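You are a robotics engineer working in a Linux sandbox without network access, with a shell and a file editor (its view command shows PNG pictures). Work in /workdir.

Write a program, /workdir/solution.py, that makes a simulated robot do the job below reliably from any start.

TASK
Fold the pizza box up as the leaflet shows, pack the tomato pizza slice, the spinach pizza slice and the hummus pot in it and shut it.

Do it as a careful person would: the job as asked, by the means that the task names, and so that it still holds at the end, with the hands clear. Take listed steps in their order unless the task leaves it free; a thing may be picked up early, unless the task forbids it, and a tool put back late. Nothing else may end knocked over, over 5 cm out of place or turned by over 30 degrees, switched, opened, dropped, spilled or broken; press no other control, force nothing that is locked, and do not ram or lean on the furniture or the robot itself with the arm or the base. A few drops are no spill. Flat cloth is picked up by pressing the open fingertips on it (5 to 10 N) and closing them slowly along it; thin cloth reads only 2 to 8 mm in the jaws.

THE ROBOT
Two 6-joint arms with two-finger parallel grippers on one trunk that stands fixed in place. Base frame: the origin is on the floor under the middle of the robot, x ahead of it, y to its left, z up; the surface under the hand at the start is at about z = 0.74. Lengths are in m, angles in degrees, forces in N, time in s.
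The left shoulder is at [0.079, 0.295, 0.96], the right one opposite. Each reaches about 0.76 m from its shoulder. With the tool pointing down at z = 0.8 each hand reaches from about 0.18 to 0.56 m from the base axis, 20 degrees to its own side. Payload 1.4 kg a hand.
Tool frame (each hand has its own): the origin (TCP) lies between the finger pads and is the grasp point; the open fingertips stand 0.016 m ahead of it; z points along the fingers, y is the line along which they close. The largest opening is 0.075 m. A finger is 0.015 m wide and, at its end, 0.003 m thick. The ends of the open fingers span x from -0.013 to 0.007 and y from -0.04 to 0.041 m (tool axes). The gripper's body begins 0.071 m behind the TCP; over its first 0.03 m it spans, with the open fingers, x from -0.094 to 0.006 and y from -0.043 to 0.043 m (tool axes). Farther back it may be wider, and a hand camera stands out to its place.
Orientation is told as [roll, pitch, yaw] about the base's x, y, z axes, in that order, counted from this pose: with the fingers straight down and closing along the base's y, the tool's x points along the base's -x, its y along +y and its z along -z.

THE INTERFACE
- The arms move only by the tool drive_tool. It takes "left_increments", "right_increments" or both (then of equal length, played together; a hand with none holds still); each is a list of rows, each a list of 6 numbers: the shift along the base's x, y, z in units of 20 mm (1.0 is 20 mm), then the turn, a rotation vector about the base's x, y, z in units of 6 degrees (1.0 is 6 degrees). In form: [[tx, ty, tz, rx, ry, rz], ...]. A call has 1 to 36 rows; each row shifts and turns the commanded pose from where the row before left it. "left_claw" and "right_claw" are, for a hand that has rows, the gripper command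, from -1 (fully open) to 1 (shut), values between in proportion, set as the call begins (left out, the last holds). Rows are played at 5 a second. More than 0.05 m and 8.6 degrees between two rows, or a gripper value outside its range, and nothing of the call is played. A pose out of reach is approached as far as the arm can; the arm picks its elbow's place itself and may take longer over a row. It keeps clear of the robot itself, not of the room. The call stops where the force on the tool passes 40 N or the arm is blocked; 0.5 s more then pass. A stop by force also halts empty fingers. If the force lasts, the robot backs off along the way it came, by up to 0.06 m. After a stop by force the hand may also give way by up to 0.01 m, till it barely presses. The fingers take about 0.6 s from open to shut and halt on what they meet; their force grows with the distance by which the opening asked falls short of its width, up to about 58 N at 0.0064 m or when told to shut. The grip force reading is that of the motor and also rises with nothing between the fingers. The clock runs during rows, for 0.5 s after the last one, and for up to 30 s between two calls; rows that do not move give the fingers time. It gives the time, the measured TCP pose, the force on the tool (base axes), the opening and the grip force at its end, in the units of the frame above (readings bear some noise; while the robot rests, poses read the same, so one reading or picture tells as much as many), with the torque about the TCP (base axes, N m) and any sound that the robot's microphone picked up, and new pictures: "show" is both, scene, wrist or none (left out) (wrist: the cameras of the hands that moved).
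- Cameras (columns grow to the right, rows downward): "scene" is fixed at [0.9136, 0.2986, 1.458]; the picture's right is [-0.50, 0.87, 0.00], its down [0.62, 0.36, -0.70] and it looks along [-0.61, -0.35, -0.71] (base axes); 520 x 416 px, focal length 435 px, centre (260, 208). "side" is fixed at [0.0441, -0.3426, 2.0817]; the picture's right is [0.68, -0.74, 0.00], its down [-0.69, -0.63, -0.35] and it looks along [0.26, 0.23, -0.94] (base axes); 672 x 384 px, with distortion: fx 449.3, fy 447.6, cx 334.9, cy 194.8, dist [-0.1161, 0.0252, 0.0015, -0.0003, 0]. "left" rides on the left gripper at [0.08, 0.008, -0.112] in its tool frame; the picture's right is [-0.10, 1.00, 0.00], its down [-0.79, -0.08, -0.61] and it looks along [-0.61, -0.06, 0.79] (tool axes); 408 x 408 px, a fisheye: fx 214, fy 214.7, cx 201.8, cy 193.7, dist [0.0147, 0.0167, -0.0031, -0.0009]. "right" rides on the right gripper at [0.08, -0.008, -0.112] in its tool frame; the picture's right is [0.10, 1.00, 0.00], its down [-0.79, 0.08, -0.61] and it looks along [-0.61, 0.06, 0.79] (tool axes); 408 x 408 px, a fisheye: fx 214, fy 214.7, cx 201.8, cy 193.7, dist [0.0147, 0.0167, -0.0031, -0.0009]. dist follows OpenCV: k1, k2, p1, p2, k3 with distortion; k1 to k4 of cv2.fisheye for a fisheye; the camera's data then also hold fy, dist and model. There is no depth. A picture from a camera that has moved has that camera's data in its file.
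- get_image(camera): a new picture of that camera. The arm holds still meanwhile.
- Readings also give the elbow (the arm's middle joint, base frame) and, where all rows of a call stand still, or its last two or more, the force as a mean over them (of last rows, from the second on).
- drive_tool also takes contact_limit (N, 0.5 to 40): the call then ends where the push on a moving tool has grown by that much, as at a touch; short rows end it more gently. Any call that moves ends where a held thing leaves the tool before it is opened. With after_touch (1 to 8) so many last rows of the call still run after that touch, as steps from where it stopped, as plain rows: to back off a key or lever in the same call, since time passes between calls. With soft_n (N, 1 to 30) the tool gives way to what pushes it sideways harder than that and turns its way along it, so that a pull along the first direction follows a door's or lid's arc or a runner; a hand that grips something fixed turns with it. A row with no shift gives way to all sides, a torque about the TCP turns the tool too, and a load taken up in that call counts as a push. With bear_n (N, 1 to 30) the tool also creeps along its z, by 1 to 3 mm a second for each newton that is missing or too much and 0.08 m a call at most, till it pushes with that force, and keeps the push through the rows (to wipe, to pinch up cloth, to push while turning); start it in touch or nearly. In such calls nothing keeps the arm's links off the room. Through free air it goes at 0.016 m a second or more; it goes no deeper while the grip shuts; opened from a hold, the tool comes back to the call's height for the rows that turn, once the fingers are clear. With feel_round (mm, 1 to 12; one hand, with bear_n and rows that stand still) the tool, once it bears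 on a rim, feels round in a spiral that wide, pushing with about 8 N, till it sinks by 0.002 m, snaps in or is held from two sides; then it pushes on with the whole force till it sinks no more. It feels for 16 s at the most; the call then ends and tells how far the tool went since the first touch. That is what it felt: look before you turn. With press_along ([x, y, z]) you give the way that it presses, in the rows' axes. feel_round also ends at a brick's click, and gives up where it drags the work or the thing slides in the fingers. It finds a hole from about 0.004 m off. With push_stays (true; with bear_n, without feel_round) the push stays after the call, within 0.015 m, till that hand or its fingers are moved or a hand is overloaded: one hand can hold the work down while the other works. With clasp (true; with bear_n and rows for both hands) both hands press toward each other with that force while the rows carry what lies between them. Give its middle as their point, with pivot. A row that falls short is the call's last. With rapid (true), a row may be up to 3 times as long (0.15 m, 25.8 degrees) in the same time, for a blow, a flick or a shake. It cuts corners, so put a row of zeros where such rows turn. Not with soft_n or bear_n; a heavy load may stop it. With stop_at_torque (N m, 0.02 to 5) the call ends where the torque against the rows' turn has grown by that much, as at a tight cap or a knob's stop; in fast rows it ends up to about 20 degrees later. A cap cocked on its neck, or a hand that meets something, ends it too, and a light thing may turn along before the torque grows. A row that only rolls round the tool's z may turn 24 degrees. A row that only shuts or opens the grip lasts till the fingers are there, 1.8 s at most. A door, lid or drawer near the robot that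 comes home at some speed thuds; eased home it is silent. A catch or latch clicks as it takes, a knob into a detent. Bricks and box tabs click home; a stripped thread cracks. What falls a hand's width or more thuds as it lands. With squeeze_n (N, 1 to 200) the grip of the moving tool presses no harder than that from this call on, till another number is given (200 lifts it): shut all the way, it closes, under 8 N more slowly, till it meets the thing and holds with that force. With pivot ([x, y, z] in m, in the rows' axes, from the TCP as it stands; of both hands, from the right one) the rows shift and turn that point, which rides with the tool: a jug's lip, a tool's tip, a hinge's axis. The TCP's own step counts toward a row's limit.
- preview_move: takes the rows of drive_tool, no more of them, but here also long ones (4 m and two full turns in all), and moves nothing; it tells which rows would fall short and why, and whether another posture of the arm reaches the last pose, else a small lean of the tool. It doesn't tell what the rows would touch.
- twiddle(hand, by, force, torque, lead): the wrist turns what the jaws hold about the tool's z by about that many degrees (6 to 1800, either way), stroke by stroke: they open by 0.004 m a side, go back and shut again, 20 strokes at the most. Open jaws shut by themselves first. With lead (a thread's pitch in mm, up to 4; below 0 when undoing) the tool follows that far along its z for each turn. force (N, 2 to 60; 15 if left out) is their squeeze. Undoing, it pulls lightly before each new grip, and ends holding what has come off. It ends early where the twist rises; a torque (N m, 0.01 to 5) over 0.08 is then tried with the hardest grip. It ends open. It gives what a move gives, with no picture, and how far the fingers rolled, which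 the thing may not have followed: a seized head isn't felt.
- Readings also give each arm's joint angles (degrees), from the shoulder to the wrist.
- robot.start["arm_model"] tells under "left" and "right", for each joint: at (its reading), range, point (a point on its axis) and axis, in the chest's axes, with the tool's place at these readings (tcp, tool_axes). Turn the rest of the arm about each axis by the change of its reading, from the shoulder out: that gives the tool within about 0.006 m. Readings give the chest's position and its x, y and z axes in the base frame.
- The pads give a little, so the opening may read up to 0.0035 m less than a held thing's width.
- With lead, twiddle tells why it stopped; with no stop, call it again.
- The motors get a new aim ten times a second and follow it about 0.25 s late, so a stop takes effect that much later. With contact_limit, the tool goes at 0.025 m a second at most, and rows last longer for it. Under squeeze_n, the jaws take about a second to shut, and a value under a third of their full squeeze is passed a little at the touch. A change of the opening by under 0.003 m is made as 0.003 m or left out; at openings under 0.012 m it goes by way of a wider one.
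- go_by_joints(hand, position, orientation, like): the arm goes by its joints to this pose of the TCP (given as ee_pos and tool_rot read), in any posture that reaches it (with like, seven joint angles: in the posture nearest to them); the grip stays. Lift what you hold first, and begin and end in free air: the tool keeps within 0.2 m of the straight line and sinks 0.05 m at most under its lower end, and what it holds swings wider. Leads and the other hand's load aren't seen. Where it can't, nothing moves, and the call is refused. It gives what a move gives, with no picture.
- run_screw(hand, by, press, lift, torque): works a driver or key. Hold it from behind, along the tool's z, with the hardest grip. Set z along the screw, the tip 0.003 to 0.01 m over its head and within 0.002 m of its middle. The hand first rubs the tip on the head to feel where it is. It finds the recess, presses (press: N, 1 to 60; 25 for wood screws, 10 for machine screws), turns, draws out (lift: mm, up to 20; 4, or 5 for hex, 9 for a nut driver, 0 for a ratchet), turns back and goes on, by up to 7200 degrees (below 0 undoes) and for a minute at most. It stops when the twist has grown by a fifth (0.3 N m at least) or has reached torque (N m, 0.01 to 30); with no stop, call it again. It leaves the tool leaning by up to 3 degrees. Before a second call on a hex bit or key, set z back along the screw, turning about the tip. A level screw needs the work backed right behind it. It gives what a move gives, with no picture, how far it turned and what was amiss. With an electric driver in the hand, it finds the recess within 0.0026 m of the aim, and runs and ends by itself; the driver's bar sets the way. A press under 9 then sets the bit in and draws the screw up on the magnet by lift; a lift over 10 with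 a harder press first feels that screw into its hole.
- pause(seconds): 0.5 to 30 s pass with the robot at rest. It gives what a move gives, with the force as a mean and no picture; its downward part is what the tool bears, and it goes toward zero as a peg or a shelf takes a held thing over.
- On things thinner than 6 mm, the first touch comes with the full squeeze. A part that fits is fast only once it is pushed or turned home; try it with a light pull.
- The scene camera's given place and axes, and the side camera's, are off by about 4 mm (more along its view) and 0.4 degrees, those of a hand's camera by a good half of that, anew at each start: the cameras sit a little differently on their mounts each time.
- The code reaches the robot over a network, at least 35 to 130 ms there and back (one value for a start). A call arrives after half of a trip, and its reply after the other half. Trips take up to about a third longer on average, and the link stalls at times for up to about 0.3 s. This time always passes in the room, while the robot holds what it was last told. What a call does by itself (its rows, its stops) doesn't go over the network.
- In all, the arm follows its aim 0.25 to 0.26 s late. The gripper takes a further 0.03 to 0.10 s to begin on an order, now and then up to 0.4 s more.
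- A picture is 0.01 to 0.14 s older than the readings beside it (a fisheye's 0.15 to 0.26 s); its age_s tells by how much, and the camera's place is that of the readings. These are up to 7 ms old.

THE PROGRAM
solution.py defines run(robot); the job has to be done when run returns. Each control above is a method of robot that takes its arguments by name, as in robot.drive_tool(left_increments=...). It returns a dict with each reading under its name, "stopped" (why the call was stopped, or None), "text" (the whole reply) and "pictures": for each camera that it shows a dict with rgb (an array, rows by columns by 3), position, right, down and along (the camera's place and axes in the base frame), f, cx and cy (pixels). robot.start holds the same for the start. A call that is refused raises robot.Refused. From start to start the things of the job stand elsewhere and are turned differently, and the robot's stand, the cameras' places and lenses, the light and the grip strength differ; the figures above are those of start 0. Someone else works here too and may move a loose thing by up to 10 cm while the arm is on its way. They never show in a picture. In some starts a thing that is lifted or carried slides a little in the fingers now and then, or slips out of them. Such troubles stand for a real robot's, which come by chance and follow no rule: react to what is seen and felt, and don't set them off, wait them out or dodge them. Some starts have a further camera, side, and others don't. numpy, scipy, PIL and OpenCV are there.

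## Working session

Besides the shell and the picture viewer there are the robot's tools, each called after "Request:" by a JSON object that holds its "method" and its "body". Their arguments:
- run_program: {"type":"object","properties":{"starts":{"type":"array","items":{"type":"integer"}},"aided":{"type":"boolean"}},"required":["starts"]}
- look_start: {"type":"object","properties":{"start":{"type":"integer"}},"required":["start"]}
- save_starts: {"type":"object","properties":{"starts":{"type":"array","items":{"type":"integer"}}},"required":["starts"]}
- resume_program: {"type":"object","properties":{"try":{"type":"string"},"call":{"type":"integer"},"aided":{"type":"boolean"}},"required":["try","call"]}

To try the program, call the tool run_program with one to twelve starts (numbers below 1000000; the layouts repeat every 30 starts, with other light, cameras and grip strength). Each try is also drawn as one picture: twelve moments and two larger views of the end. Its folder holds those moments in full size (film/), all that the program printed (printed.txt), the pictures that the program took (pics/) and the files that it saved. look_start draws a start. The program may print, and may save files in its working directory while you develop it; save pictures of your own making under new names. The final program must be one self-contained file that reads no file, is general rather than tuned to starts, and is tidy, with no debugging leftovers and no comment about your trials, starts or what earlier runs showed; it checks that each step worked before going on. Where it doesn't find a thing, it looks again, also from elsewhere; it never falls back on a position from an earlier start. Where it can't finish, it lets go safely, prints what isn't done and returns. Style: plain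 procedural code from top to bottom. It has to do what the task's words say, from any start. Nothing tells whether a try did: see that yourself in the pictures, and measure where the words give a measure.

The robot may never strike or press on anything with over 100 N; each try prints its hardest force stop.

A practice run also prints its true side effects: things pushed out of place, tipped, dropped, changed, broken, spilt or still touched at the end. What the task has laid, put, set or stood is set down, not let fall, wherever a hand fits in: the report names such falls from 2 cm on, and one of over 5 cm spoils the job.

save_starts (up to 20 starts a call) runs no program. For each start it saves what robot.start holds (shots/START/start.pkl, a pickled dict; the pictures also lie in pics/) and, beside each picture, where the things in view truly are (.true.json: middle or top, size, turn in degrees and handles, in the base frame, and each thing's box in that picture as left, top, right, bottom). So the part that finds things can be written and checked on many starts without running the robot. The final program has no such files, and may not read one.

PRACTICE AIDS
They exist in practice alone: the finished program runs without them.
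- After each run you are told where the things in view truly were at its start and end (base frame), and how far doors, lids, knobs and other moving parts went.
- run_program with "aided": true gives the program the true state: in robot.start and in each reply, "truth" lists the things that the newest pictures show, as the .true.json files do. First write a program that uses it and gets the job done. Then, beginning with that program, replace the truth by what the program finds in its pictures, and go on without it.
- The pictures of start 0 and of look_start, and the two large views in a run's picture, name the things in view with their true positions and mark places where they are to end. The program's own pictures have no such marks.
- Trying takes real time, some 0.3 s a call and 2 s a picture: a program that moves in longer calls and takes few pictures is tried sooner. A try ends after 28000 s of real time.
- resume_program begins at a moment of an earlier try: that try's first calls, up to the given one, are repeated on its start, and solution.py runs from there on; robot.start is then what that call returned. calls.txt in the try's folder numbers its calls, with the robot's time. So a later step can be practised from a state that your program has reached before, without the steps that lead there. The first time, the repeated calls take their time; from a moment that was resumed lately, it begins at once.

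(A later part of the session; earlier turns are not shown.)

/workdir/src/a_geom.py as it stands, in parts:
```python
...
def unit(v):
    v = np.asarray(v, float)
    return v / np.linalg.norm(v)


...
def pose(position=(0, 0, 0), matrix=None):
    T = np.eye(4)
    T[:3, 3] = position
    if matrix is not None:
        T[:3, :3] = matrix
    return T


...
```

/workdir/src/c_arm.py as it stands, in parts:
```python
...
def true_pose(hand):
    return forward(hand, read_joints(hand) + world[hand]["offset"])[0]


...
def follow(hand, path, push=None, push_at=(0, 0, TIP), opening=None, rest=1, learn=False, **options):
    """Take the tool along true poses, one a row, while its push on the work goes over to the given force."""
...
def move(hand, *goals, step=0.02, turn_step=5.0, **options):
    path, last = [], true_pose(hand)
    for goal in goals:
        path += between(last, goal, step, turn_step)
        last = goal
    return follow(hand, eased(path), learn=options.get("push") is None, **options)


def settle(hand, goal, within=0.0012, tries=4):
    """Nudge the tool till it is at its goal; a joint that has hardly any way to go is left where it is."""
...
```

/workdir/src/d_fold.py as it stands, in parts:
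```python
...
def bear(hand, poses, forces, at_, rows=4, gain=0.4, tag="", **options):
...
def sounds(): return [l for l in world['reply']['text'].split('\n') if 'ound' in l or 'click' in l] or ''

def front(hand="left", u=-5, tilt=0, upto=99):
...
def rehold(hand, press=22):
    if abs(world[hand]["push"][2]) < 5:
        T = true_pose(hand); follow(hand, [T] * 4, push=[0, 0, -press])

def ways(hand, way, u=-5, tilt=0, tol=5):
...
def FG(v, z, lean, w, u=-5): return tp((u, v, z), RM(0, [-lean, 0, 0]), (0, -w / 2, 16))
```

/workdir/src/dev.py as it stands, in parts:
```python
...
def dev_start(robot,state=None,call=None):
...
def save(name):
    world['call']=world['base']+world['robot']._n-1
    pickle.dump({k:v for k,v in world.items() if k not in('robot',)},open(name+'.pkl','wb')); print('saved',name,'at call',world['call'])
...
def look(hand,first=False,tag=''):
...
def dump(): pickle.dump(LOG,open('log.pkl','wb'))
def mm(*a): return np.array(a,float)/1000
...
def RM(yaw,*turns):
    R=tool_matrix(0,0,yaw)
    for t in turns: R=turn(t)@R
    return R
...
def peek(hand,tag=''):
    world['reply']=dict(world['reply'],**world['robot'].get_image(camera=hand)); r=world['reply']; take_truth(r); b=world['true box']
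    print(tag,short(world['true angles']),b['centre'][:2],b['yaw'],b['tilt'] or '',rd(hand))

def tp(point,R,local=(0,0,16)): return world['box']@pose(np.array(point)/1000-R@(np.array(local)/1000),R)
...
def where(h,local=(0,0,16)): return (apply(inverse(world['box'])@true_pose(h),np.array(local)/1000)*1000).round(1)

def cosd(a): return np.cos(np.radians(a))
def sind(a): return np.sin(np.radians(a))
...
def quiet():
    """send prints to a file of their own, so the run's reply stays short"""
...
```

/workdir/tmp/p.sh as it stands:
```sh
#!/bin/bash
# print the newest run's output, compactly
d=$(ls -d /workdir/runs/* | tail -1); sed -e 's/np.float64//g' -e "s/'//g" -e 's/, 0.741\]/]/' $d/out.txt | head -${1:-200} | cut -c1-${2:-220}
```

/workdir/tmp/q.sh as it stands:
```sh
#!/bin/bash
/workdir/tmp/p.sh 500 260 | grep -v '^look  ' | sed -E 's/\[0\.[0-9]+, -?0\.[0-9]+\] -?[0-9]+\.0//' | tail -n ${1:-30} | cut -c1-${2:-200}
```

```bash
cd /workdir; cat src/b_track.py; ls runs/039_start28 runs/039_start28/pics | head -50
```

```text
from a_geom import *


# ---------------------------------------------------------------- fitting the box to pictures

def rim_samples(step=0.004):
    """Points along the cut edges of the blank: panel number, place, direction and outward normal."""
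    rows = []
    for number, (_, _, _, outline) in enumerate(PANELS.values()):
        for a, b in zip(outline, np.roll(outline, -1, 0)):
            length = np.linalg.norm(b - a)
            along = (b - a) / length
            out = np.array([along[1], -along[0]])
            count = int(length / step)
            for i in range(count if length > 0.008 else 0):
                point = a + (b - a) * (i + 0.5) / count
                if not any(inside(panel[3], point + out * 0.0005) for panel in PANELS.values()):
                    rows.append([number, *point, MID, *along, 0, *out, 0])
    rows = np.array(rows)
    return rows[:, 0].astype(int), rows[:, 1:4], rows[:, 4:7], rows[:, 7:10]


RIM_PANEL, RIM_POINT, RIM_ALONG, RIM_OUT = rim_samples()


def chain(name):
    return [] if name == "floor" else chain(PANELS[name][0]) + [name]


MOVED_BY = np.array([[hinge in chain(name) for hinge in HINGES] for name in PANELS])


def first_hit(poses, eye, points, skip):
    """For rays from the eye through the points: how far along they first meet a panel (1 is at the point)."""
    nearest = np.full(len(points), np.inf)
    for number, name in enumerate(PANELS):
        back = inverse(poses[name])
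        start = apply(back, eye)
        ray = apply(back, points) - start
        face = CARD if start[2] > MID else 0.0
        t = (face - start[2]) / (ray[:, 2] + 1e-12)
        hit = (t > 0) & (skip != number) & inside(PANELS[name][3], start[:2] + t[:, None] * ray[:, :2])
        nearest = np.where(hit, np.minimum(nearest, t), nearest)
    return nearest


def rim_in_space(box, angles, eye):
    """The rim points as seen from the eye: places on the silhouette, directions, normals, and the panels' poses."""
    poses = {name: box @ T for name, T in panel_poses(angles).items()}
    T = np.array(list(poses.values()))[RIM_PANEL]
    R = T[:, :3, :3]
    point = np.einsum("nij,nj->ni", R, RIM_POINT) + T[:, :3, 3]
    along, out = np.einsum("nij,nj->ni", R, RIM_ALONG), np.einsum("nij,nj->ni", R, RIM_OUT)
    sight = eye - point
    facing = np.sign((sight * R[:, :, 2]).sum(1))
    point = point - (np.sign((sight * out).sum(1)) * facing * MID)[:, None] * R[:, :, 2]
    return point, along, out, poses


def prepare(picture):
    """Brightness for finding edges, and a map of what is neither the robot's dark body nor outside the lens."""
    rgb = picture["rgb"].astype(np.float32)
    light = cv2.GaussianBlur(0.4 * rgb[..., 1] + 0.6 * rgb[..., 2], (0, 0), 0.6)
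    soft = cv2.GaussianBlur(rgb, (0, 0), 1.0)
    dark = soft[..., 0] < 55
    return light, 1 - cv2.dilate(dark.astype(np.uint8), np.ones((5, 5), np.uint8)).astype(np.float32)


def find_rim(view, box, angles, reach):
    """Look for the card's edge across each visible rim point. Gives the points' numbers, pixels and directions."""
    picture, eye, back = view["picture"], view["pose"][:3, 3], inverse(view["pose"])
    point, along, out, poses = rim_in_space(box, angles, eye)
    pixel = project(picture, apply(back, point))
    tangent = project(picture, apply(back, point + along * 1e-3)) - pixel
    outward = project(picture, apply(back, point + out * 1e-3)) - pixel
    normal = np.stack([tangent[:, 1], -tangent[:, 0]], 1) / (np.linalg.norm(tangent, axis=1)[:, None] + 1e-9)
    normal *= np.where((normal * outward).sum(1) < 0, -1, 1)[:, None]
    height, width = picture["rgb"].shape[:2]
    seen = (pixel > 3).all(1) & (pixel < [width - 4, height - 4]).all(1) & (apply(back, point)[:, 2] > 0.01)
    seen &= first_hit(poses, eye, point, RIM_PANEL) > 1 - 0.002 / np.linalg.norm(point - eye, axis=1)
    aside = np.cross(along, point - eye)
    aside *= (np.sign((aside * out).sum(1)) / (np.linalg.norm(aside, axis=1) + 1e-12))[:, None]
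    clear = np.isinf(first_hit(poses, eye, point + aside * 0.002, RIM_PANEL))
    clear &= np.isinf(first_hit(poses, eye, point + aside * 0.005, RIM_PANEL))
    index = np.where(seen & clear)[0]
    if len(index) == 0:
        return index, pixel[index], normal[index], 0
    steps = np.arange(-reach - 3, reach + 3.01, 0.5)
    line = pixel[index, None] + steps[None, :, None] * normal[index, None]
    light, free = sample(view["light"], line), sample(view["free"], line) > 0.9
    slope = ((light[:, 4:] - light[:, :-4]) / (np.median(light, 1)[:, None] + 20))[:, 2:-2]
    slope *= free[:, :-8] & free[:, 8:] & free[:, 4:-4]
    steps = steps[4:-4]
    j = np.clip(np.argmax(slope * np.exp(-0.3 * (steps / reach) ** 2), 1), 1, len(steps) - 2)
    i = np.arange(len(j))
    a, b, c = slope[i, j - 1], slope[i, j], slope[i, j + 1]
    shift = steps[j] + 0.5 * np.clip(0.5 * (a - c) / (a - 2 * b + c - 1e-9), -1, 1)
    good = (b > 0.1) & (a > 0) & (c > 0)
    found = pixel[index] + shift[:, None] * normal[index]
    return index[good], found[good], normal[index][good], int(free[:, free.shape[1] // 2].sum())


def fit_box(views, box, angles, box_spread, angle_spread, reaches=(16, 10, 6, 4, 3, 3)):
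    """Adjust the box's pose, its fold angles and the cameras' poses till the card's edges match the pictures."""
    size = 6 + len(HINGES)
    prior = np.zeros((size + 6 * len(views),) * 2)
    spreads = np.r_[box_spread, [angle_spread.get(name, 0.3) for name in HINGES]]
    prior[:size, :size] = np.diag(spreads ** -2.0)
    for k, view in enumerate(views):
        prior[size + 6 * k:size + 6 * k + 6, size + 6 * k:size + 6 * k + 6] = np.linalg.inv(view["covariance"])
    angles, moved = dict(angles), np.zeros(len(prior))
    for reach in reaches:
        matches = [find_rim(view, box, angles, reach) for view in views]
        scale = max(0.6, reach / 5)
        for _ in range(3):
            rows, errors = [], []
            for k, (view, (index, found, normal, _)) in enumerate(zip(views, matches)):
                back = inverse(view["pose"])
                point, _, _, poses = rim_in_space(box, angles, view["pose"][:3, 3])
                point = point[index]
                pixel = project(view["picture"], apply(back, point))
                slope = np.stack([((project(view["picture"], apply(back, point + d)) - pixel) * normal).sum(1) / 1e-4
                                  for d in np.eye(3) * 1e-4], 1)
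                row = np.zeros((len(index), len(prior)))
                row[:, :3], row[:, 3:6] = slope, np.radians(np.cross(point - box[:3, 3], slope))
                for j, name in enumerate(HINGES):
                    parent, crease, axis, _ = PANELS[name]
                    lever = np.cross(poses[parent][:3, :3] @ axis, point - apply(poses[parent], crease))
                    row[:, 6 + j] = np.radians((lever * slope).sum(1)) * MOVED_BY[RIM_PANEL[index], j]
                row[:, size + 6 * k:size + 6 * k + 3] = -slope
                row[:, size + 6 * k + 3:size + 6 * k + 6] = -np.radians(np.cross(point - view["centre"], slope))
                rows.append(row)
                errors.append(((pixel - found) * normal).sum(1))
            J, error = np.vstack(rows), np.concatenate(errors)
            weight = 0.25 / (scale ** 2 + error ** 2)
            information = J.T @ (J * weight[:, None]) + prior
            step = -np.linalg.solve(information, J.T @ (weight * error) + prior @ moved)
            moved += step
            box = pose(step[:3]) @ about(box[:3, 3], step[3:6]) @ box
            for j, name in enumerate(HINGES):
                angles[name] = angles.get(name, 0.0) + step[6 + j]
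            for k, view in enumerate(views):
                d = step[size + 6 * k:size + 6 * k + 6]
                view["pose"] = pose(d[:3]) @ about(view["centre"], d[3:]) @ view["pose"]
    for view, match, error in zip(views, matches, errors):
        view["matched"], view["expected"] = match[0][np.abs(error) < 1.0], match[3]
    return box, angles, np.sqrt(np.diag(np.linalg.inv(information)))
runs/039_start28:
calls.txt
film
film.png
front.pkl
log.pkl
out.txt
pics
printed.txt
solution.py

runs/039_start28/pics:
431_left.json
431_left.png
433_left.json
433_left.png
435_left.json
435_left.png
437_left.json
437_left.png
439_left.json
439_left.png
441_left.json
441_left.png
443_left.json
443_left.png
446_left.json
446_left.png
448_left.json
448_left.png
450_left.json
450_left.png
453_left.json
453_left.png
455_left.json
455_left.png
```

```bash
cd /workdir; cat >> src/d_fold.py <<'E'

def arc(f): return np.array([81.5 + 49.1 * cosd(f), 1.3 + 49.1 * sind(f)])
def prebend(hand="left", u=-5, to=98, deep=0):
    a = world["angles"]; f0 = a["front"]; al0 = f0 + a["top"] + a["inner"]; B = world["box"][:3, :3]
    def G(f, al, back=0): return tp((u, *(arc(f) + back * np.array([cosd(al), sind(al)]))), RM(0, [al - 90, 0, 0]))
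    def st(tag): peek(hand, f"{tag} {where(hand)} {sounds()}")
    move(hand, G(f0, al0, 75), opening=0.036, squeeze_n=200); look(hand)
    move(hand, G(f0, al0, -deep), step=0.01); settle(hand, G(f0, al0, -deep)); st(f"in {arc(f0).round(1)}")
    follow(hand, [G(f0, al0, -deep)] * 5, opening=0); st("clamped")
    fs, als = np.linspace(f0, 3, 13)[1:], np.linspace(al0, to + 3, 13)[1:]
    bear(hand, [G(f, al, -deep) for f, al in zip(fs, als)], [B @ [0, sind(f), -cosd(f)] * min(6, 2 + (f0 - f) * 0.2) for f in fs], mm(0, 0, 16), tag="bend")
    fs, als = np.linspace(3, 40, 9)[1:], np.linspace(to + 3, 95, 9)[1:]
    bear(hand, [G(f, al, -deep) for f, al in zip(fs, als)], [B @ [0, sind(f), -cosd(f)] * (4 - f * 0.14) for f in fs], mm(0, 0, 16), tag="back")
    follow(hand, [G(40, 95)] * 3, opening=0.036); st("open")
    move(hand, G(40, 95, 75)); look(hand, tag="prebent")
E
cat > solution.py <<'E'
import sys; sys.path.insert(0,'/workdir/src')
from d_fold import *
print=quiet()
def run(robot):
    dev_start(robot,'/workdir/runs/038_start28/prefront.pkl')
    front(upto=5)
    ways('left',[(168,39.5,30,0,-2,0),(152,56,30,0,-2.5,0),(130,70,30,0,-2.5,0),(105,79,30,0,-2.5,-.5),(85,81,30,0,-2.5,-1)],tol=6)
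    follow('left',[FG(v,z,30,0) for v,z in((95,84),(110,88),(125,92),(140,96),(150,100))]); look('left',tag='scooped')
    save('scooped')
    prebend()
    save('prebent')
    dump()
E
```

```text
(no output)
```

Request:
{"method": "resume_program", "body": {"try": "038_start28", "call": 332, "aided": true}}

```text
start 28: the program ran to its end; ended at 532 s after 43 calls; force stops 0; side effects: pz box is still touched; picture: runs/040_start28/film.png
truly, at the start (base frame, m): pizza box middle [0.387, -0.124, 0.741], turned -176.0 degrees; tomato pizza slice middle [0.326, 0.181, 0.748], turned -153.0 degrees; pizza box inside top [0.387, -0.126, 0.743], turned -176.0 degrees; spinach pizza slice middle [0.573, 0.091, 0.748], turned 11.0 degrees; hummus pot middle [0.711, 0.115, 0.75], turned -168.0 degrees; pizza box right side middle [0.271, -0.133, 0.741], turned to 0.0 degrees (shut 90.0, open 0.0); burner body middle [0.463, 0.58, 0.788], turned -90.0 degrees; pizza box right front ear middle [0.263, -0.026, 0.741], turned to -0.0 degrees (shut 90.0, open 0.0); small flame crown middle [0.298, 0.412, 0.75], turned -90.0 degrees; pizza box front wall middle [0.379, -0.018, 0.741], turned to -0.0 degrees (shut 90.0, open 0.0); pizza box wall top middle [0.377, 0.01, 0.741], turned to -0.0 degrees (shut 90.0, open 0.0); pizza box right back ear middle [0.28, -0.238, 0.741], turned to 0.0 degrees (shut 90.0, open 0.0); pizza box back wall middle [0.395, -0.23, 0.741], turned to -0.0 degrees (shut 90.0, open 0.0); pizza box inner wall middle [0.375, 0.037, 0.741], turned to 0.0 degrees (shut 90.0, open 0.0); enamel ring middle [0.408, 0.377, 0.747], turned -90.0 degrees; small enamel disc middle [0.298, 0.34, 0.747], turned -90.0 degrees
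truly, at the end (base frame, m): pizza box middle [0.393, -0.13, 0.741], turned -172.0 degrees; tomato pizza slice middle [0.326, 0.181, 0.748], turned -153.0 degrees; pizza box inside top [0.393, -0.132, 0.743], turned -172.0 degrees; spinach pizza slice middle [0.573, 0.091, 0.748], turned 11.0 degrees; hummus pot middle [0.711, 0.115, 0.75], turned -168.0 degrees; pizza box right back ear middle [0.338, -0.221, 0.768], turned to 82.5 degrees (shut 90.0, open 0.0); pizza box back wall middle [0.408, -0.235, 0.741], turned to 0.1 degrees (shut 90.0, open 0.0); pizza box inner wall middle [0.374, -0.003, 0.791], turned to 12.4 degrees (shut 90.0, open 0.0); pizza box right side middle [0.3, -0.143, 0.766], turned to 85.0 degrees (shut 90.0, open 0.0); pizza box left back ear middle [0.472, -0.202, 0.77], turned to 81.9 degrees (shut 90.0, open 0.0); pizza box wall top middle [0.375, -0.004, 0.764], turned to 53.4 degrees (shut 90.0, open 0.0); pizza box front wall middle [0.378, -0.027, 0.751], turned to 22.9 degrees (shut 90.0, open 0.0); pizza box right front ear middle [0.317, -0.058, 0.768], turned to 82.3 degrees (shut 90.0, open 0.0); pizza box left front ear middle [0.448, -0.037, 0.771], turned to 78.4 degrees (shut 90.0, open 0.0); pizza box left side middle [0.487, -0.117, 0.766], turned to 79.9 degrees (shut 90.0, open 0.0); pizza box lid middle [0.422, -0.335, 0.742], turned to -0.1 degrees (shut 90.0, open 0.0)
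truly, parts that move: pizza box right side turns from 90 (shut) to 0 (open) degrees: 0 at the start, 0 to 91.4 on the way, 85 at the end; pizza box right front ear turns from 90 (shut) to 0 (open) degrees: -0 at the start, -37 to 158.1 on the way, 82.3 at the end; pizza box front wall turns from 90 (shut) to 0 (open) degrees: -0 at the start, -3.8 to 79 on the way, 22.9 at the end; pizza box wall top turns from 90 (shut) to 0 (open) degrees: -0 at the start, -4.3 to 101.5 on the way, 53.4 at the end; pizza box right back ear turns from 90 (shut) to 0 (open) degrees: 0 at the start, -37 to 158.1 on the way, 82.5 at the end; pizza box back wall turns from 90 (shut) to 0 (open) degrees: -0 at the start, -1.1 to 0.9 on the way, 0.1 at the end; pizza box inner wall turns from 90 (shut) to 0 (open) degrees: 0 at the start, 0 to 43.1 on the way, 12.4 at the end; pizza box left side turns from 90 (shut) to 0 (open) degrees: 86.6 at the start, 79.9 to 90.9 on the way, 79.9 at the end
```

```bash
cd /workdir; tmp/q.sh 30 220
```

```text
down [ -6.5 196.4   3.3] {}   w 0.0 g 42.9 F [0.1, 1.6, 3.1]
aim [183.   3.] at [ -5.8 186.2   3.2] F [ 0.  -1.7 -0.6]  {}   w 0.0 g 43.1 F [-5.4, 5.5, 5.2]
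aim [179.  15.] at [ -5.3 184.5  11.3] F [-0.1 -2.7 -0.4]  {top: 1, inner: 15}   w 0.0 g 43.3 F [-0.5, 4.4, -4.3]
aim [174.  29.] at [ -5.6 178.7  27.2] F [-0.1 -3.9 -0.7]  {front: 3, top: 6, inner: 24}   w 0.0 g 42.8 F [-0.4, 5.8, -4.0]
aim [168.   39.5] at [ -5.3 170.6  39.1] F [-0.1 -4.6 -1. ]  {front: 5, top: 10, inner: 32}   w 0.0 g 42.9 F [-0.5, 6.7, -3.2]
aim [152.  56.] at [ -4.9 156.5  55.1] F [-0.  -2.5  0. ]  {front: 12, top: 14, inner: 40}   w 0.0 g 42.3 F [-0.4, 5.7, -3.6]
aim [130.  70.] at [ -5.1 128.1  72.6] F [-0.1 -3.2 -0.4]  {front: 35, inner: 43}   w 0.0 g 43.4 F [-6.1, 7.7, 2.3]
aim [105.  79.] at [ -4.3 100.1  82.1] F [-0.  -3.2 -1.2]  {ns: 86, nfe: 86, front: 63, top: 9, inner: 35, fs: 82, ffe: 84}   w 0.0 g 42.6 F [-5.7, 6.4, 2.3]
aim [85. 81.] at [-5.1 83.7 79.5] F [ 0.  -2.7 -1.7]  {nfe: 88, front: 79, top: 7, inner: 31, ffe: 87}   w 0.0 g 42.6 F [-7.5, 6.4, 1.3]
look scooped left 140 / 164 corr [-2.3  0.2 -0.2] tips [[-8.3, 151.1, 101.1], [-8.3, 151.1, 101.1]] {nfe: 82, front: 38, top: 1, inner: 21, ffe: 78}  0 F [5.0, -3.8, -1.2] g 43.7
saved scooped at call 355
in [120.3  31.4] [ -4.7 121.4  30.9]  {}   w 36.0 g 0.1 F [-5.3, 4.8, 1.8]
clamped [ -4.3 116.   37. ]  {front: 47, top: 9, inner: 5}   w 2.6 g 55.7 F [-0.7, 0.3, 2.8]
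bend at [ -4.5 112.9  39.6] err [ -0.5  12.6 -16.6] F [ 0.2  1.9 -4.9] {ns: 85, nfe: 84, front: 56, top: 11, fs: 80, ffe: 81}   w 2.6 g 56.3 F [-4.4, 3.7, 10.1]
bend at [ -4.3 115.6  38. ] err [ -0.7  13.4 -24.3] F [ 0.4  1.5 -7.8] {nfe: 83, front: 48, top: 37, inner: 3, ffe: 79}   w 2.9 g 56.5 F [-3.5, 4.9, 15.4]
bend at [ -4.3 133.    5.1] err [-0.7 -2.5 -1.2] F [ 0.3  0.1 -8.2] {front: 0, top: 102, inner: 0}   w 2.6 g 55.1 F [-6.2, 8.2, 10.0]
back at [ -4.  132.8  18.2] err [-1.  -5.6  1.1] F [-0.1  0.  -0.8] {front: 12, top: 84, inner: 4}   w 2.3 g 55.8 F [7.1, -4.6, -0.2]
back at [ -4.2 124.7  34.4] err [-0.8 -5.6 -1.6] F [-0.2 -1.7  1. ] {front: 33, top: 60}   w 2.3 g 55.8 F [3.4, 0.1, -2.3]
open [ -6.3 114.6  33.4]  {front: 24, top: 55, inner: 12}   w 36.2 g 0.0 F [7.8, -5.9, -1.6]
look prebent left 59 / 108 corr [ 1.2 -1.1 -2. ] tips [[-5.1, 94.8, 100.5], [-5.5, 130.8, 103.9]] {front: 23, top: 53}  0 F [-6.5, 7.1, -2.5] g 0.0
saved prebent at call 375
```

```bash
cd /workdir; cat >> src/d_fold.py <<'E'

def on_inner(f, t, i, c, off=1.3):
    al = f + t + i
    return arc(f) + 6.8 * np.array([cosd(f + t), sind(f + t)]) + c * np.array([cosd(al), sind(al)]) + off * np.array([sind(al), -cosd(al)])
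def roll(hand="left", u=-5, c=33):
    a = world["angles"]; f0, t0, i0 = a["front"], a["top"], a["inner"]
    def st(tag): peek(hand, f"{tag} {where(hand)} {sounds()}")
    s = on_inner(f0, t0, i0, c)
    move(hand, FG(s[0] + 18, 105, 30, 30), opening=0.03); move(hand, FG(s[0] + 12, s[1], 30, 30), step=0.01)
    way = [(s[0] + 12, s[1], 30, 30, 0, 0), (*s, 30, 30, -1, 0)]
    for f, t, i, lean, w, F in ((45, 60, 16, 30, 40, 2), (70, 68, 20, 30, 56, 2.6), (86, 76, 24, 30, 56, 3.5), (87, 85, 38, 24, 45, 5), (88, 88, 55, 12, 34, 5.5), (89, 88, 70, 2, 25, 5.5)):
        al = f + t + i; n = np.array([-sind(al), cosd(al)]); p = on_inner(f, t, i, c); r = unit(p - [81.5, 1.3])
        d = unit(np.array([-r[1], r[0]]) * (f < 80) + n * (f >= 70))
        way.append((*p, lean, w, *(F * d)))
    print(np.array(way).round(1))
    ways(hand, way, tol=4); save('straddled')
    T = tp((u, 74, where(hand)[2]), RM(0))
    follow(hand, [T] * 8, opening=0, squeeze_n=14, push=[0, 0, -3]); st("closed")
    follow(hand, [tp((u, 78, where(hand)[2]), RM(0))] * 5, opening=0, squeeze_n=25, push=[0, 0, -10]); st("pressed")
    T = true_pose(hand)
    follow(hand, [T] * 4); follow(hand, [T] * 4, opening=0.035, squeeze_n=200); st("opened")
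    move(hand, pose([0, 0, 0.08]) @ T); look(hand, tag="rolled")
E
cat > solution.py <<'E'
import sys; sys.path.insert(0,'/workdir/src')
from d_fold import *
print=quiet()
def run(robot):
    dev_start(robot,'/workdir/runs/040_start28/prebent.pkl')
    roll()
    save('rolled')
    dump()
E
```

```text
(no output)
```

Request:
{"method": "resume_program", "body": {"try": "040_start28", "call": 375, "aided": true}}

```text
start 28: the program ran to its end; ended at 571 s after 35 calls; force stops 0; side effects: pz box is still touched; picture: runs/041_start28/film.png
truly, at the start (base frame, m): pizza box middle [0.387, -0.124, 0.741], turned -176.0 degrees; tomato pizza slice middle [0.326, 0.181, 0.748], turned -153.0 degrees; pizza box inside top [0.387, -0.126, 0.743], turned -176.0 degrees; spinach pizza slice middle [0.573, 0.091, 0.748], turned 11.0 degrees; hummus pot middle [0.711, 0.115, 0.75], turned -168.0 degrees; pizza box right side middle [0.271, -0.133, 0.741], turned to 0.0 degrees (shut 90.0, open 0.0); burner body middle [0.463, 0.58, 0.788], turned -90.0 degrees; pizza box right front ear middle [0.263, -0.026, 0.741], turned to -0.0 degrees (shut 90.0, open 0.0); small flame crown middle [0.298, 0.412, 0.75], turned -90.0 degrees; pizza box front wall middle [0.379, -0.018, 0.741], turned to -0.0 degrees (shut 90.0, open 0.0); pizza box wall top middle [0.377, 0.01, 0.741], turned to -0.0 degrees (shut 90.0, open 0.0); pizza box right back ear middle [0.28, -0.238, 0.741], turned to 0.0 degrees (shut 90.0, open 0.0); pizza box back wall middle [0.395, -0.23, 0.741], turned to -0.0 degrees (shut 90.0, open 0.0); pizza box inner wall middle [0.375, 0.037, 0.741], turned to 0.0 degrees (shut 90.0, open 0.0); enamel ring middle [0.408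, 0.377, 0.747], turned -90.0 degrees; small enamel disc middle [0.298, 0.34, 0.747], turned -90.0 degrees
truly, at the end (base frame, m): pizza box middle [0.393, -0.13, 0.741], turned -172.0 degrees; tomato pizza slice middle [0.326, 0.181, 0.748], turned -153.0 degrees; pizza box inside top [0.393, -0.132, 0.743], turned -172.0 degrees; spinach pizza slice middle [0.573, 0.091, 0.748], turned 11.0 degrees; hummus pot middle [0.711, 0.115, 0.75], turned -168.0 degrees; pizza box right back ear middle [0.341, -0.22, 0.766], turned to 82.5 degrees (shut 90.0, open 0.0); pizza box back wall middle [0.408, -0.236, 0.741], turned to 0.1 degrees (shut 90.0, open 0.0); pizza box inner wall middle [0.379, -0.038, 0.799], turned to 59.8 degrees (shut 90.0, open 0.0); pizza box right side middle [0.302, -0.143, 0.766], turned to 90.7 degrees (shut 90.0, open 0.0); pizza box left back ear middle [0.469, -0.202, 0.767], turned to 81.8 degrees (shut 90.0, open 0.0); pizza box wall top middle [0.377, -0.018, 0.782], turned to 36.6 degrees (shut 90.0, open 0.0); pizza box left side middle [0.485, -0.117, 0.766], turned to 86.7 degrees (shut 90.0, open 0.0); pizza box front wall middle [0.379, -0.034, 0.76], turned to 49.5 degrees (shut 90.0, open 0.0); pizza box right front ear middle [0.32, -0.061, 0.766], turned to 87.8 degrees (shut 90.0, open 0.0); pizza box left front ear middle [0.444, -0.041, 0.768], turned to 84.4 degrees (shut 90.0, open 0.0); pizza box lid middle [0.422, -0.336, 0.742], turned to -0.1 degrees (shut 90.0, open 0.0)
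truly, parts that move: pizza box right side turns from 90 (shut) to 0 (open) degrees: 0 at the start, 0 to 90.8 on the way, 90.7 at the end; pizza box right front ear turns from 90 (shut) to 0 (open) degrees: -0 at the start, -0 to 97.4 on the way, 87.8 at the end; pizza box front wall turns from 90 (shut) to 0 (open) degrees: -0 at the start, -0 to 88.5 on the way, 49.5 at the end; pizza box wall top turns from 90 (shut) to 0 (open) degrees: -0 at the start, -1.5 to 101.5 on the way, 36.6 at the end; pizza box right back ear turns from 90 (shut) to 0 (open) degrees: 0 at the start, 0 to 82.6 on the way, 82.5 at the end; pizza box back wall turns from 90 (shut) to 0 (open) degrees: -0 at the start, -0 to 0.1 on the way, 0.1 at the end; pizza box inner wall turns from 90 (shut) to 0 (open) degrees: 0 at the start, 0 to 106.3 on the way, 59.8 at the end; pizza box left back ear turns from 90 (shut) to 0 (open) degrees: 81.9 at the start, 81.8 to 81.9 on the way, 81.8 at the end
```

```bash
cd /workdir; tmp/q.sh 36 200
```

```text
[[142.4  60.   30.   30.    0.    0. ]
 [130.4  60.   30.   30.   -1.    0. ]
 [ 98.6  71.5  30.   40.   -1.9   0.5]
 [ 63.1  65.6  30.   56.   -1.9  -1.7]
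 [ 45.5  50.2  30.   56.    0.4  -3.5]
 [ 48.1  35.9  24.   45.    2.5  -4.3]
 [ 54.7  26.   12.   34.    4.3  -3.5]
 [ 61.5  20.9   2.   25.    5.1  -2.1]]
aim [130.39  59.97] at [ -5.9 131.3  61. ] F [ 0. -1.  0.]  {ns: 85, nfe: 82, front: 24, top: 57, nbe: 82, inner: 13, fs: 80, fbe: 82, ffe: 78, fw: 13, nw: 12, flap: 16}   w 30.2 g 0.1 F [-6.3, 5.9, 1
aim [98.58 71.54] at [-3.5 92.9 76.5] F [ 0.1 -2.3  0.1]  {front: 45, top: 67, inner: 16}   w 40.3 g 0.0 F [-6.1, 5.5, 2.8]
aim [98.58 71.54] at [-1.7 94.6 76.4] F [ 0.1 -1.7 -0. ]  {}   w 40.3 g 0.1 F [-5.6, 3.4, 2.5]
aim [98.58 71.54] at [-4.  94.  75.6] F [-0.1 -1.6 -0.4]  {front: 44, top: 68}   w 40.3 g 0.1 F [-0.9, 1.9, 1.9]
aim [63.13 65.56] at [-3.6 64.4 64.1] F [-0.1 -1.1 -2.7]  {nfe: 84, front: 55, top: 83, inner: 22, ffe: 91}   w 56.3 g 0.0 F [-5.3, 6.6, 4.3]
aim [45.5  50.23] at [-3.2 50.1 50.2] F [-0.2  1.1 -4.3]  {ns: 90, nfe: 95, front: 68, top: 85, inner: 27, fs: 90, ffe: 107}   w 56.3 g 0.0 F [-5.7, 7.3, 7.9]
aim [48.11 35.9 ] at [-4.  53.  46.2] F [-0.3  2.3 -5.8]  {nfe: 97, front: 72, top: 77, inner: 38, fs: 92, ffe: 109}   w 46.7 g 8.6 F [-3.5, 6.5, 11.3]
aim [48.11 35.9 ] at [-4.  52.6 45.9] F [-0.2  0.7 -7.3]  {}   w 46.7 g 8.6 F [0.8, 5.1, 15.6]
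aim [48.11 35.9 ] at [-3.9 52.5 45.8] F [-0.1 -0.8 -8.8]  {nfe: 96}   w 46.7 g 7.8 F [2.0, 5.3, 15.7]
aim [54.65 26.02] at [-3.7 55.1 43. ] F [ 0.  -0.5 -9.4]  {nfe: 89, front: 81, top: 12, inner: 105}   w 37.7 g 21.2 F [-4.3, 9.2, 15.5]
aim [54.65 26.02] at [-3.6 54.4 43.1] F [  0.   -1.8 -10.9]  {}   w 37.7 g 21.3 F [4.7, 2.4, 19.9]
aim [54.65 26.02] at [-3.6 54.2 42.8] F [  0.1  -3.1 -12.4]  {}   w 37.1 g 20.1 F [1.6, 4.1, 20.3]
stuck
saved straddled at call 401
closed [-2.  69.2 44.1]  {front: 86, top: 12, inner: 104}   w 37.1 g 13.9 F [-3.6, 5.5, 2.3]
pressed [-2.1 70.3 43.5]  {front: 87, inner: 106}   w 34.2 g 20.7 F [-0.7, 1.7, 8.4]
opened [-2.3 73.1 44.7]  {front: 82, top: 43, inner: 80, fs: 88, ffe: 89}   w 35.4 g 0.8 F [1.7, 0.6, 0.5]
look rolled left 50 / 77 corr [0.5 1.1 0.4] tips [[-1.9, 55.2, 123.5], [-1.6, 90.2, 122.4]] {nfe: 88, front: 50, top: 37, inner: 60, fs: 87, ffe: 84}  0 F [-8.2, 7.3, -2.0] g 0.1
saved rolled at call 410
```

```bash
cd /workdir; python3 - <<'E'
s=open('src/d_fold.py').read()
s=s[:s.index('def roll(hand')]
s+='''def roll(hand="left", u=-5):
    f0 = world["angles"]["front"]; B = world["box"][:3, :3]
    def G(v, z, lean, w): return tp((u, v, z), RM(0, [-lean, 0, 0]), (0, w / 2, 16))
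    def st(tag): peek(hand, f"{tag} {where(hand, (0, world['reply'][hand + '_opening'] * 500, 16))} {sounds()}")
    def tip(f): return np.array([81.5, 1.3]) + 41 * np.array([cosd(f), sind(f)]) + (1.3 + 8 * sind(max(0, 50 - f))) * np.array([sind(f), -cosd(f)])
    def go(rows, forces):
        for again in range(3):
            ok = follow(hand, [G(*r) for r in rows], push=[B @ [0, *f] for f in forces], push_at=mm(0, rows[-1][3] / 2, 16), opening=rows[-1][3] / 1000)
            if ok: break
            rehold("right"); rows, forces = rows[-1:] * 3, forces[-1:] * 3
        st(f"aim {np.round(rows[-1])}")
    s = tip(f0) + [10, -2]
    move(hand, G(s[0] + 45, s[1] + 60, 40, 75), opening=0.075, squeeze_n=200); move(hand, G(*s, 40, 75), step=0.01); st("beside")
    for fs in np.linspace(f0, 91, 16).reshape(4, 4):
        go([(*tip(f), 40, 75) for f in fs], [np.array([-sind(f), cosd(f)]) * np.interp(f, [f0, 80, 91], [1, 4, 5]) for f in fs])
    way = np.array([(82.8, 42, 40, 75, -5, 0), (82.8, 42, 40, 50, -5, -.5), (82.8, 41, 20, 44, -5, -3), (82.8, 40, 2, 41, -4.5, -5), (82.8, 30, 0, 36, -3, -9), (82.8, 22, 0, 29, -2, -9), (82.8, 17, 0, 22, -1, -9)])
    for a, b in zip(way, way[1:]):
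        rows = [a + (b - a) * f for f in (.2, .4, .6, .8, 1)]
        go([r[:4] for r in rows], [r[4:] for r in rows])
    save('straddled')
    T = tp((u, 78, where(hand)[2]), RM(0))
    follow(hand, [T] * 8, opening=0, squeeze_n=14, push=[0, 0, -3]); st("closed")
    follow(hand, [tp((u, 78, where(hand)[2]), RM(0))] * 5, opening=0, squeeze_n=25, push=[0, 0, -10]); st("pressed")
    T = true_pose(hand)
    follow(hand, [T] * 4); follow(hand, [T] * 4, opening=0.035, squeeze_n=200); st("opened")
    move(hand, pose([0, 0, 0.08]) @ T); look(hand, tag="rolled")
'''
open('src/d_fold.py','w').write(s)
E
```

```text
(no output)
```

Request:
{"method": "resume_program", "body": {"try": "040_start28", "call": 375, "aided": true}}

```text
start 28: the program ran to its end; ended at 570 s after 32 calls; force stops 0; side effects: pz box is still touched; picture: runs/042_start28/film.png
truly, at the start (base frame, m): pizza box middle [0.387, -0.124, 0.741], turned -176.0 degrees; tomato pizza slice middle [0.326, 0.181, 0.748], turned -153.0 degrees; pizza box inside top [0.387, -0.126, 0.743], turned -176.0 degrees; spinach pizza slice middle [0.573, 0.091, 0.748], turned 11.0 degrees; hummus pot middle [0.711, 0.115, 0.75], turned -168.0 degrees; pizza box right side middle [0.271, -0.133, 0.741], turned to 0.0 degrees (shut 90.0, open 0.0); burner body middle [0.463, 0.58, 0.788], turned -90.0 degrees; pizza box right front ear middle [0.263, -0.026, 0.741], turned to -0.0 degrees (shut 90.0, open 0.0); small flame crown middle [0.298, 0.412, 0.75], turned -90.0 degrees; pizza box front wall middle [0.379, -0.018, 0.741], turned to -0.0 degrees (shut 90.0, open 0.0); pizza box wall top middle [0.377, 0.01, 0.741], turned to -0.0 degrees (shut 90.0, open 0.0); pizza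 box right back ear middle [0.28, -0.238, 0.741], turned to 0.0 degrees (shut 90.0, open 0.0); pizza box back wall middle [0.395, -0.23, 0.741], turned to -0.0 degrees (shut 90.0, open 0.0); pizza box inner wall middle [0.375, 0.037, 0.741], turned to 0.0 degrees (shut 90.0, open 0.0); enamel ring middle [0.408, 0.377, 0.747], turned -90.0 degrees; small enamel disc middle [0.298, 0.34, 0.747], turned -90.0 degrees
truly, at the end (base frame, m): pizza box middle [0.393, -0.131, 0.741], turned -172.0 degrees; tomato pizza slice middle [0.326, 0.181, 0.748], turned -153.0 degrees; pizza box inside top [0.393, -0.133, 0.743], turned -172.0 degrees; spinach pizza slice middle [0.573, 0.091, 0.748], turned 11.0 degrees; hummus pot middle [0.711, 0.115, 0.75], turned -168.0 degrees; pizza box right back ear middle [0.34, -0.221, 0.766], turned to 82.5 degrees (shut 90.0, open 0.0); pizza box back wall middle [0.408, -0.236, 0.741], turned to 0.2 degrees (shut 90.0, open 0.0); pizza box inner wall middle [0.379, -0.034, 0.807], turned to 14.8 degrees (shut 90.0, open 0.0); pizza box right side middle [0.302, -0.144, 0.766], turned to 89.1 degrees (shut 90.0, open 0.0); pizza box left back ear middle [0.469, -0.203, 0.767], turned to 81.8 degrees (shut 90.0, open 0.0); pizza box wall top middle [0.377, -0.021, 0.783], turned to 53.8 degrees (shut 90.0, open 0.0); pizza box left side middle [0.485, -0.118, 0.766], turned to 86.7 degrees (shut 90.0, open 0.0); pizza box front wall middle [0.379, -0.035, 0.761], turned to 51.7 degrees (shut 90.0, open 0.0); pizza box right front ear middle [0.32, -0.061, 0.766], turned to 86.6 degrees (shut 90.0, open 0.0); pizza box left front ear middle [0.445, -0.042, 0.768], turned to 84.8 degrees (shut 90.0, open 0.0); pizza box lid middle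 [0.422, -0.336, 0.742], turned to -0.1 degrees (shut 90.0, open 0.0)
truly, parts that move: pizza box right side turns from 90 (shut) to 0 (open) degrees: 0 at the start, 0 to 89.1 on the way, 89.1 at the end; pizza box right front ear turns from 90 (shut) to 0 (open) degrees: -0 at the start, -0 to 107.9 on the way, 86.6 at the end; pizza box front wall turns from 90 (shut) to 0 (open) degrees: -0 at the start, -0 to 91.7 on the way, 51.7 at the end; pizza box wall top turns from 90 (shut) to 0 (open) degrees: -0 at the start, -0 to 81.3 on the way, 53.8 at the end; pizza box right back ear turns from 90 (shut) to 0 (open) degrees: 0 at the start, 0 to 82.5 on the way, 82.5 at the end; pizza box back wall turns from 90 (shut) to 0 (open) degrees: -0 at the start, -0 to 0.2 on the way, 0.2 at the end; pizza box inner wall turns from 90 (shut) to 0 (open) degrees: 0 at the start, 0 to 33.8 on the way, 14.8 at the end; pizza box left back ear turns from 90 (shut) to 0 (open) degrees: 81.9 at the start, 81.8 to 81.9 on the way, 81.8 at the end
```

```bash
cd /workdir; tmp/q.sh 36 200
```

```text
beside [ -4.7 131.   12. ]  {ns: 85, nfe: 82, front: 23, top: 53, nbe: 82, inner: 12, fs: 80, fbe: 82, ffe: 78, fw: 13, nw: 12, flap: 16}   w 75.1 g 0.1 F [-4.7, 4.7, 2.5]
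aim [116.  23.  40.  75.] [ -3.6 117.3  24.5]  {front: 36}   w 75.1 g 0.1 F [0.0, 3.5, -5.1]
aim [106.  34.  40.  75.] [ -3.3 107.1  34.1]  {nfe: 83, front: 52, ffe: 80}   w 75.1 g 0.2 F [0.0, 3.4, -4.3]
aim [95. 40. 40. 75.] [-3.7 95.3 40. ]  {nfe: 87, front: 72, ffe: 85}   w 75.1 g 0.4 F [-7.8, 9.3, 0.9]
aim [82. 42. 40. 75.] [-4.1 82.6 42.4]  {nfe: 95, front: 91, top: 49, ffe: 100}   w 75.1 g 0.1 F [-6.6, 10.2, 0.9]
aim [83. 42. 40. 50.] [-3.8 81.6 43.2]  {nfe: 108, front: 92, top: 51, inner: 14, ffe: 101}   w 50.2 g 1.0 F [5.5, 2.1, 1.7]
aim [83. 41. 20. 44.] [-3.9 81.3 42.3]  {nfe: 104, top: 56, inner: 31, fs: 83}   w 44.4 g 0.2 F [-7.5, 12.9, 3.7]
aim [83. 40.  2. 41.] [-3.4 80.6 50.9]  {nfe: 102, top: 60, inner: 34, fs: 84}   w 41.2 g 0.1 F [-7.6, 14.7, 7.8]
aim [83. 30.  0. 36.] [-2.8 79.9 49.8]  {nfe: 101, top: 63, inner: 32, fs: 85}   w 37.1 g 4.5 F [-6.0, 10.7, 14.9]
aim [83. 22.  0. 29.] [-2.  80.6 49.9]  {ns: 86, top: 65}   w 30.4 g 6.8 F [4.1, -3.9, 15.5]
aim [83. 17.  0. 22.] [-2.1 81.  49.6]  {top: 68, inner: 31, fs: 87}   w 24.1 g 9.8 F [3.3, -2.8, 18.1]
saved straddled at call 398
closed [-2.9 77.7 54.9]  {ns: 89, nfe: 89, front: 86, top: 79, inner: 15, fs: 89, ffe: 89}   w 0.0 g 42.8 F [-2.2, 3.7, 2.3]
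pressed [-2.6 80.2 53.8]  {front: 84, top: 81}   w 0.0 g 43.2 F [-1.4, 1.4, 9.6]
opened [ -3.7 101.3  56.1]  {front: 90, top: 75, inner: 17, ffe: 91}   w 34.8 g 0.1 F [0.5, 1.3, 1.7]
look rolled left 51 / 68 corr [0.4 0.9 0.8] tips [[-2.0, 65.1, 136.9], [-1.9, 100.2, 137.1]] {nfe: 87, front: 52, top: 54, inner: 15, fs: 87, ffe: 85}  0 F [-7.3, 8.5, -2.1] g 0.1
saved rolled at call 407
```

```bash
cd /workdir; sed -i "s#040_start28/prebent.pkl#042_start28/rolled.pkl#" solution.py; cat solution.py
```

```text
import sys; sys.path.insert(0,'/workdir/src')
from d_fold import *
print=quiet()
def run(robot):
    dev_start(robot,'/workdir/runs/042_start28/rolled.pkl')
    roll()
    save('rolled')
    dump()
```

Request:
{"method": "resume_program", "body": {"try": "042_start28", "call": 407, "aided": true}}

```text
start 28: the program ran to its end; ended at 608 s after 32 calls; force stops 0; side effects: pz box is still touched; picture: runs/043_start28/film.png
truly, at the start (base frame, m): pizza box middle [0.387, -0.124, 0.741], turned -176.0 degrees; tomato pizza slice middle [0.326, 0.181, 0.748], turned -153.0 degrees; pizza box inside top [0.387, -0.126, 0.743], turned -176.0 degrees; spinach pizza slice middle [0.573, 0.091, 0.748], turned 11.0 degrees; hummus pot middle [0.711, 0.115, 0.75], turned -168.0 degrees; pizza box right side middle [0.271, -0.133, 0.741], turned to 0.0 degrees (shut 90.0, open 0.0); burner body middle [0.463, 0.58, 0.788], turned -90.0 degrees; pizza box right front ear middle [0.263, -0.026, 0.741], turned to -0.0 degrees (shut 90.0, open 0.0); small flame crown middle [0.298, 0.412, 0.75], turned -90.0 degrees; pizza box front wall middle [0.379, -0.018, 0.741], turned to -0.0 degrees (shut 90.0, open 0.0); pizza box wall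 top middle [0.377, 0.01, 0.741], turned to -0.0 degrees (shut 90.0, open 0.0); pizza box right back ear middle [0.28, -0.238, 0.741], turned to 0.0 degrees (shut 90.0, open 0.0); pizza box back wall middle [0.395, -0.23, 0.741], turned to -0.0 degrees (shut 90.0, open 0.0); pizza box inner wall middle [0.375, 0.037, 0.741], turned to 0.0 degrees (shut 90.0, open 0.0); enamel ring middle [0.408, 0.377, 0.747], turned -90.0 degrees; small enamel disc middle [0.298, 0.34, 0.747], turned -90.0 degrees
truly, at the end (base frame, m): pizza box middle [0.393, -0.132, 0.741], turned -172.0 degrees; tomato pizza slice middle [0.326, 0.181, 0.748], turned -153.0 degrees; pizza box inside top [0.394, -0.134, 0.743], turned -172.0 degrees; spinach pizza slice middle [0.573, 0.091, 0.748], turned 11.0 degrees; hummus pot middle [0.711, 0.115, 0.75], turned -168.0 degrees; pizza box inner wall middle [0.381, -0.043, 0.801], turned to 37.0 degrees (shut 90.0, open 0.0); pizza box right back ear middle [0.341, -0.222, 0.766], turned to 82.4 degrees (shut 90.0, open 0.0); pizza box back wall middle [0.408, -0.238, 0.742], turned to 0.3 degrees (shut 90.0, open 0.0); pizza box wall top middle [0.378, -0.023, 0.783], turned to 55.6 degrees (shut 90.0, open 0.0); pizza box right side middle [0.303, -0.145, 0.766], turned to 90.4 degrees (shut 90.0, open 0.0); pizza box left back ear middle [0.47, -0.205, 0.767], turned to 81.8 degrees (shut 90.0, open 0.0); pizza box front wall middle [0.38, -0.036, 0.761], turned to 51.8 degrees (shut 90.0, open 0.0); pizza box right front ear middle [0.321, -0.062, 0.766], turned to 87.7 degrees (shut 90.0, open 0.0); pizza box left front ear middle [0.446, -0.044, 0.768], turned to 84.8 degrees (shut 90.0, open 0.0); pizza box left side middle [0.485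, -0.12, 0.766], turned to 86.7 degrees (shut 90.0, open 0.0); pizza box lid middle [0.422, -0.338, 0.742], turned to -0.3 degrees (shut 90.0, open 0.0)
truly, parts that move: pizza box right side turns from 90 (shut) to 0 (open) degrees: 0 at the start, 0 to 90.5 on the way, 90.4 at the end; pizza box right front ear turns from 90 (shut) to 0 (open) degrees: -0 at the start, -0 to 107.9 on the way, 87.7 at the end; pizza box front wall turns from 90 (shut) to 0 (open) degrees: -0 at the start, -0 to 91.7 on the way, 51.8 at the end; pizza box wall top turns from 90 (shut) to 0 (open) degrees: -0 at the start, -0 to 98 on the way, 55.6 at the end; pizza box right back ear turns from 90 (shut) to 0 (open) degrees: 0 at the start, 0 to 82.5 on the way, 82.4 at the end; pizza box back wall turns from 90 (shut) to 0 (open) degrees: -0 at the start, -0 to 0.3 on the way, 0.3 at the end; pizza box inner wall turns from 90 (shut) to 0 (open) degrees: 0 at the start, 0 to 67.4 on the way, 37 at the end; pizza box left back ear turns from 90 (shut) to 0 (open) degrees: 81.9 at the start, 81.8 to 81.9 on the way, 81.8 at the end
```

```bash
cd /workdir; tmp/q.sh 36 200
```

```text
beside [ -6.  117.6  31.7]  {ns: 89, nfe: 87, front: 52, top: 54, nbe: 82, inner: 15, fs: 87, fbe: 82, ffe: 85, fw: 13, nw: 12, flap: 16}   w 75.1 g 0.0 F [-5.1, 4.6, 2.3]
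aim [103.  36.  40.  75.] [ -4.3 102.2  39.9]  {nfe: 88, front: 65, ffe: 86}   w 75.1 g 0.0 F [-5.3, 5.0, -0.3]
aim [97. 39. 40. 75.] [-4.3 91.9 43.3]  {nfe: 89, front: 80, fs: 86, ffe: 88}   w 75.1 g 0.2 F [-2.7, 4.4, 1.2]
aim [90. 42. 40. 75.] [-4.3 86.1 44.9]  {front: 88, ffe: 90}   w 75.1 g 0.1 F [-6.6, 8.2, 0.4]
aim [82. 42. 40. 75.] [-4.5 83.5 45.1]  {nfe: 90, front: 90, top: 53, ffe: 93}   w 75.1 g 0.2 F [-7.6, 12.0, 2.9]
aim [83. 42. 40. 50.] [-4.5 83.2 44.6]  {nfe: 94}   w 50.2 g 1.5 F [4.4, 2.6, 2.5]
aim [83. 41. 20. 44.] [-4.3 82.8 43.6]  {top: 66, inner: 18, ffe: 95}   w 44.7 g 1.4 F [-8.9, 12.1, 4.3]
aim [83. 40.  2. 41.] [-3.7 82.1 43.3]  {top: 80, inner: 26, fs: 88}   w 40.9 g 2.2 F [-9.3, 13.5, 4.5]
aim [83. 30.  0. 36.] [-3.9 82.8 26.6]  {ns: 90, nfe: 93, top: 98, inner: 35, fs: 90, ffe: 93}   w 36.2 g 1.7 F [-2.2, 6.3, 7.8]
aim [83. 22.  0. 29.] [-2.7 83.7 18. ]  {nfe: 91, inner: 52, ffe: 91}   w 29.3 g 3.1 F [4.6, -5.1, 5.1]
aim [83. 17.  0. 22.] [-2.2 84.6 17.4]  {nfe: 90, front: 89, top: 96, inner: 62, ffe: 90}   w 22.9 g 10.5 F [6.9, -5.0, 7.2]
saved straddled at call 430
closed [-2.9 86.4 18. ]  {}   w 22.3 g 14.4 F [-7.0, 6.6, 1.0]
pressed [-2.4 86.1 16.4]  {top: 95, inner: 65}   w 21.7 g 20.8 F [-2.4, 3.5, 8.1]
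opened [-1.7 88.9 17.8]  {front: 88, top: 92, inner: 56}   w 35.4 g 0.6 F [2.3, -2.9, 0.9]
look rolled left 31 / 58 corr [0. 0. 0.] tips [[-0.0, 58.1, 103.4], [-0.1, 93.5, 102.6]] {nfe: 88, front: 52, top: 56, inner: 37, fs: 87, ffe: 85}  0 F [3.7, -2.4, -1.3] g 0.0
saved rolled at call 439
```

```bash
cd /workdir; cat > solution.py <<'E'
import sys; sys.path.insert(0,'/workdir/src')
from d_fold import *
print=quiet()
def run(robot):
    dev_start(robot,'/workdir/runs/043_start28/straddled.pkl')
    hand='left'; u=-5
    def st(tag): peek(hand, f"{tag} {where(hand)} {sounds()}")
    T = tp((u, 76, where(hand)[2]), RM(0))
    for sq in (20,28,36,46,58):
        follow(hand, [T] * 6, opening=0, squeeze_n=sq, push=[0, 0, 0]); print(world['reply']['text'][-200:] if 'lick' in world['reply']['text'] else ''); st(f"closed {sq}")
        if world['reply']['left_opening']<0.0105: break
    follow(hand, [tp((u, 78, where(hand)[2]), RM(0))] * 5, opening=0, squeeze_n=15, push=[0, 0, -10]); st("pressed")
    T = true_pose(hand)
    follow(hand, [T] * 4); follow(hand, [T] * 4, opening=0.035, squeeze_n=200); st("opened")
    move(hand, pose([0, 0, 0.08]) @ T); look(hand, tag="rolled")
    save('rolled')
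    dump()
E
```

```text
(no output)
```

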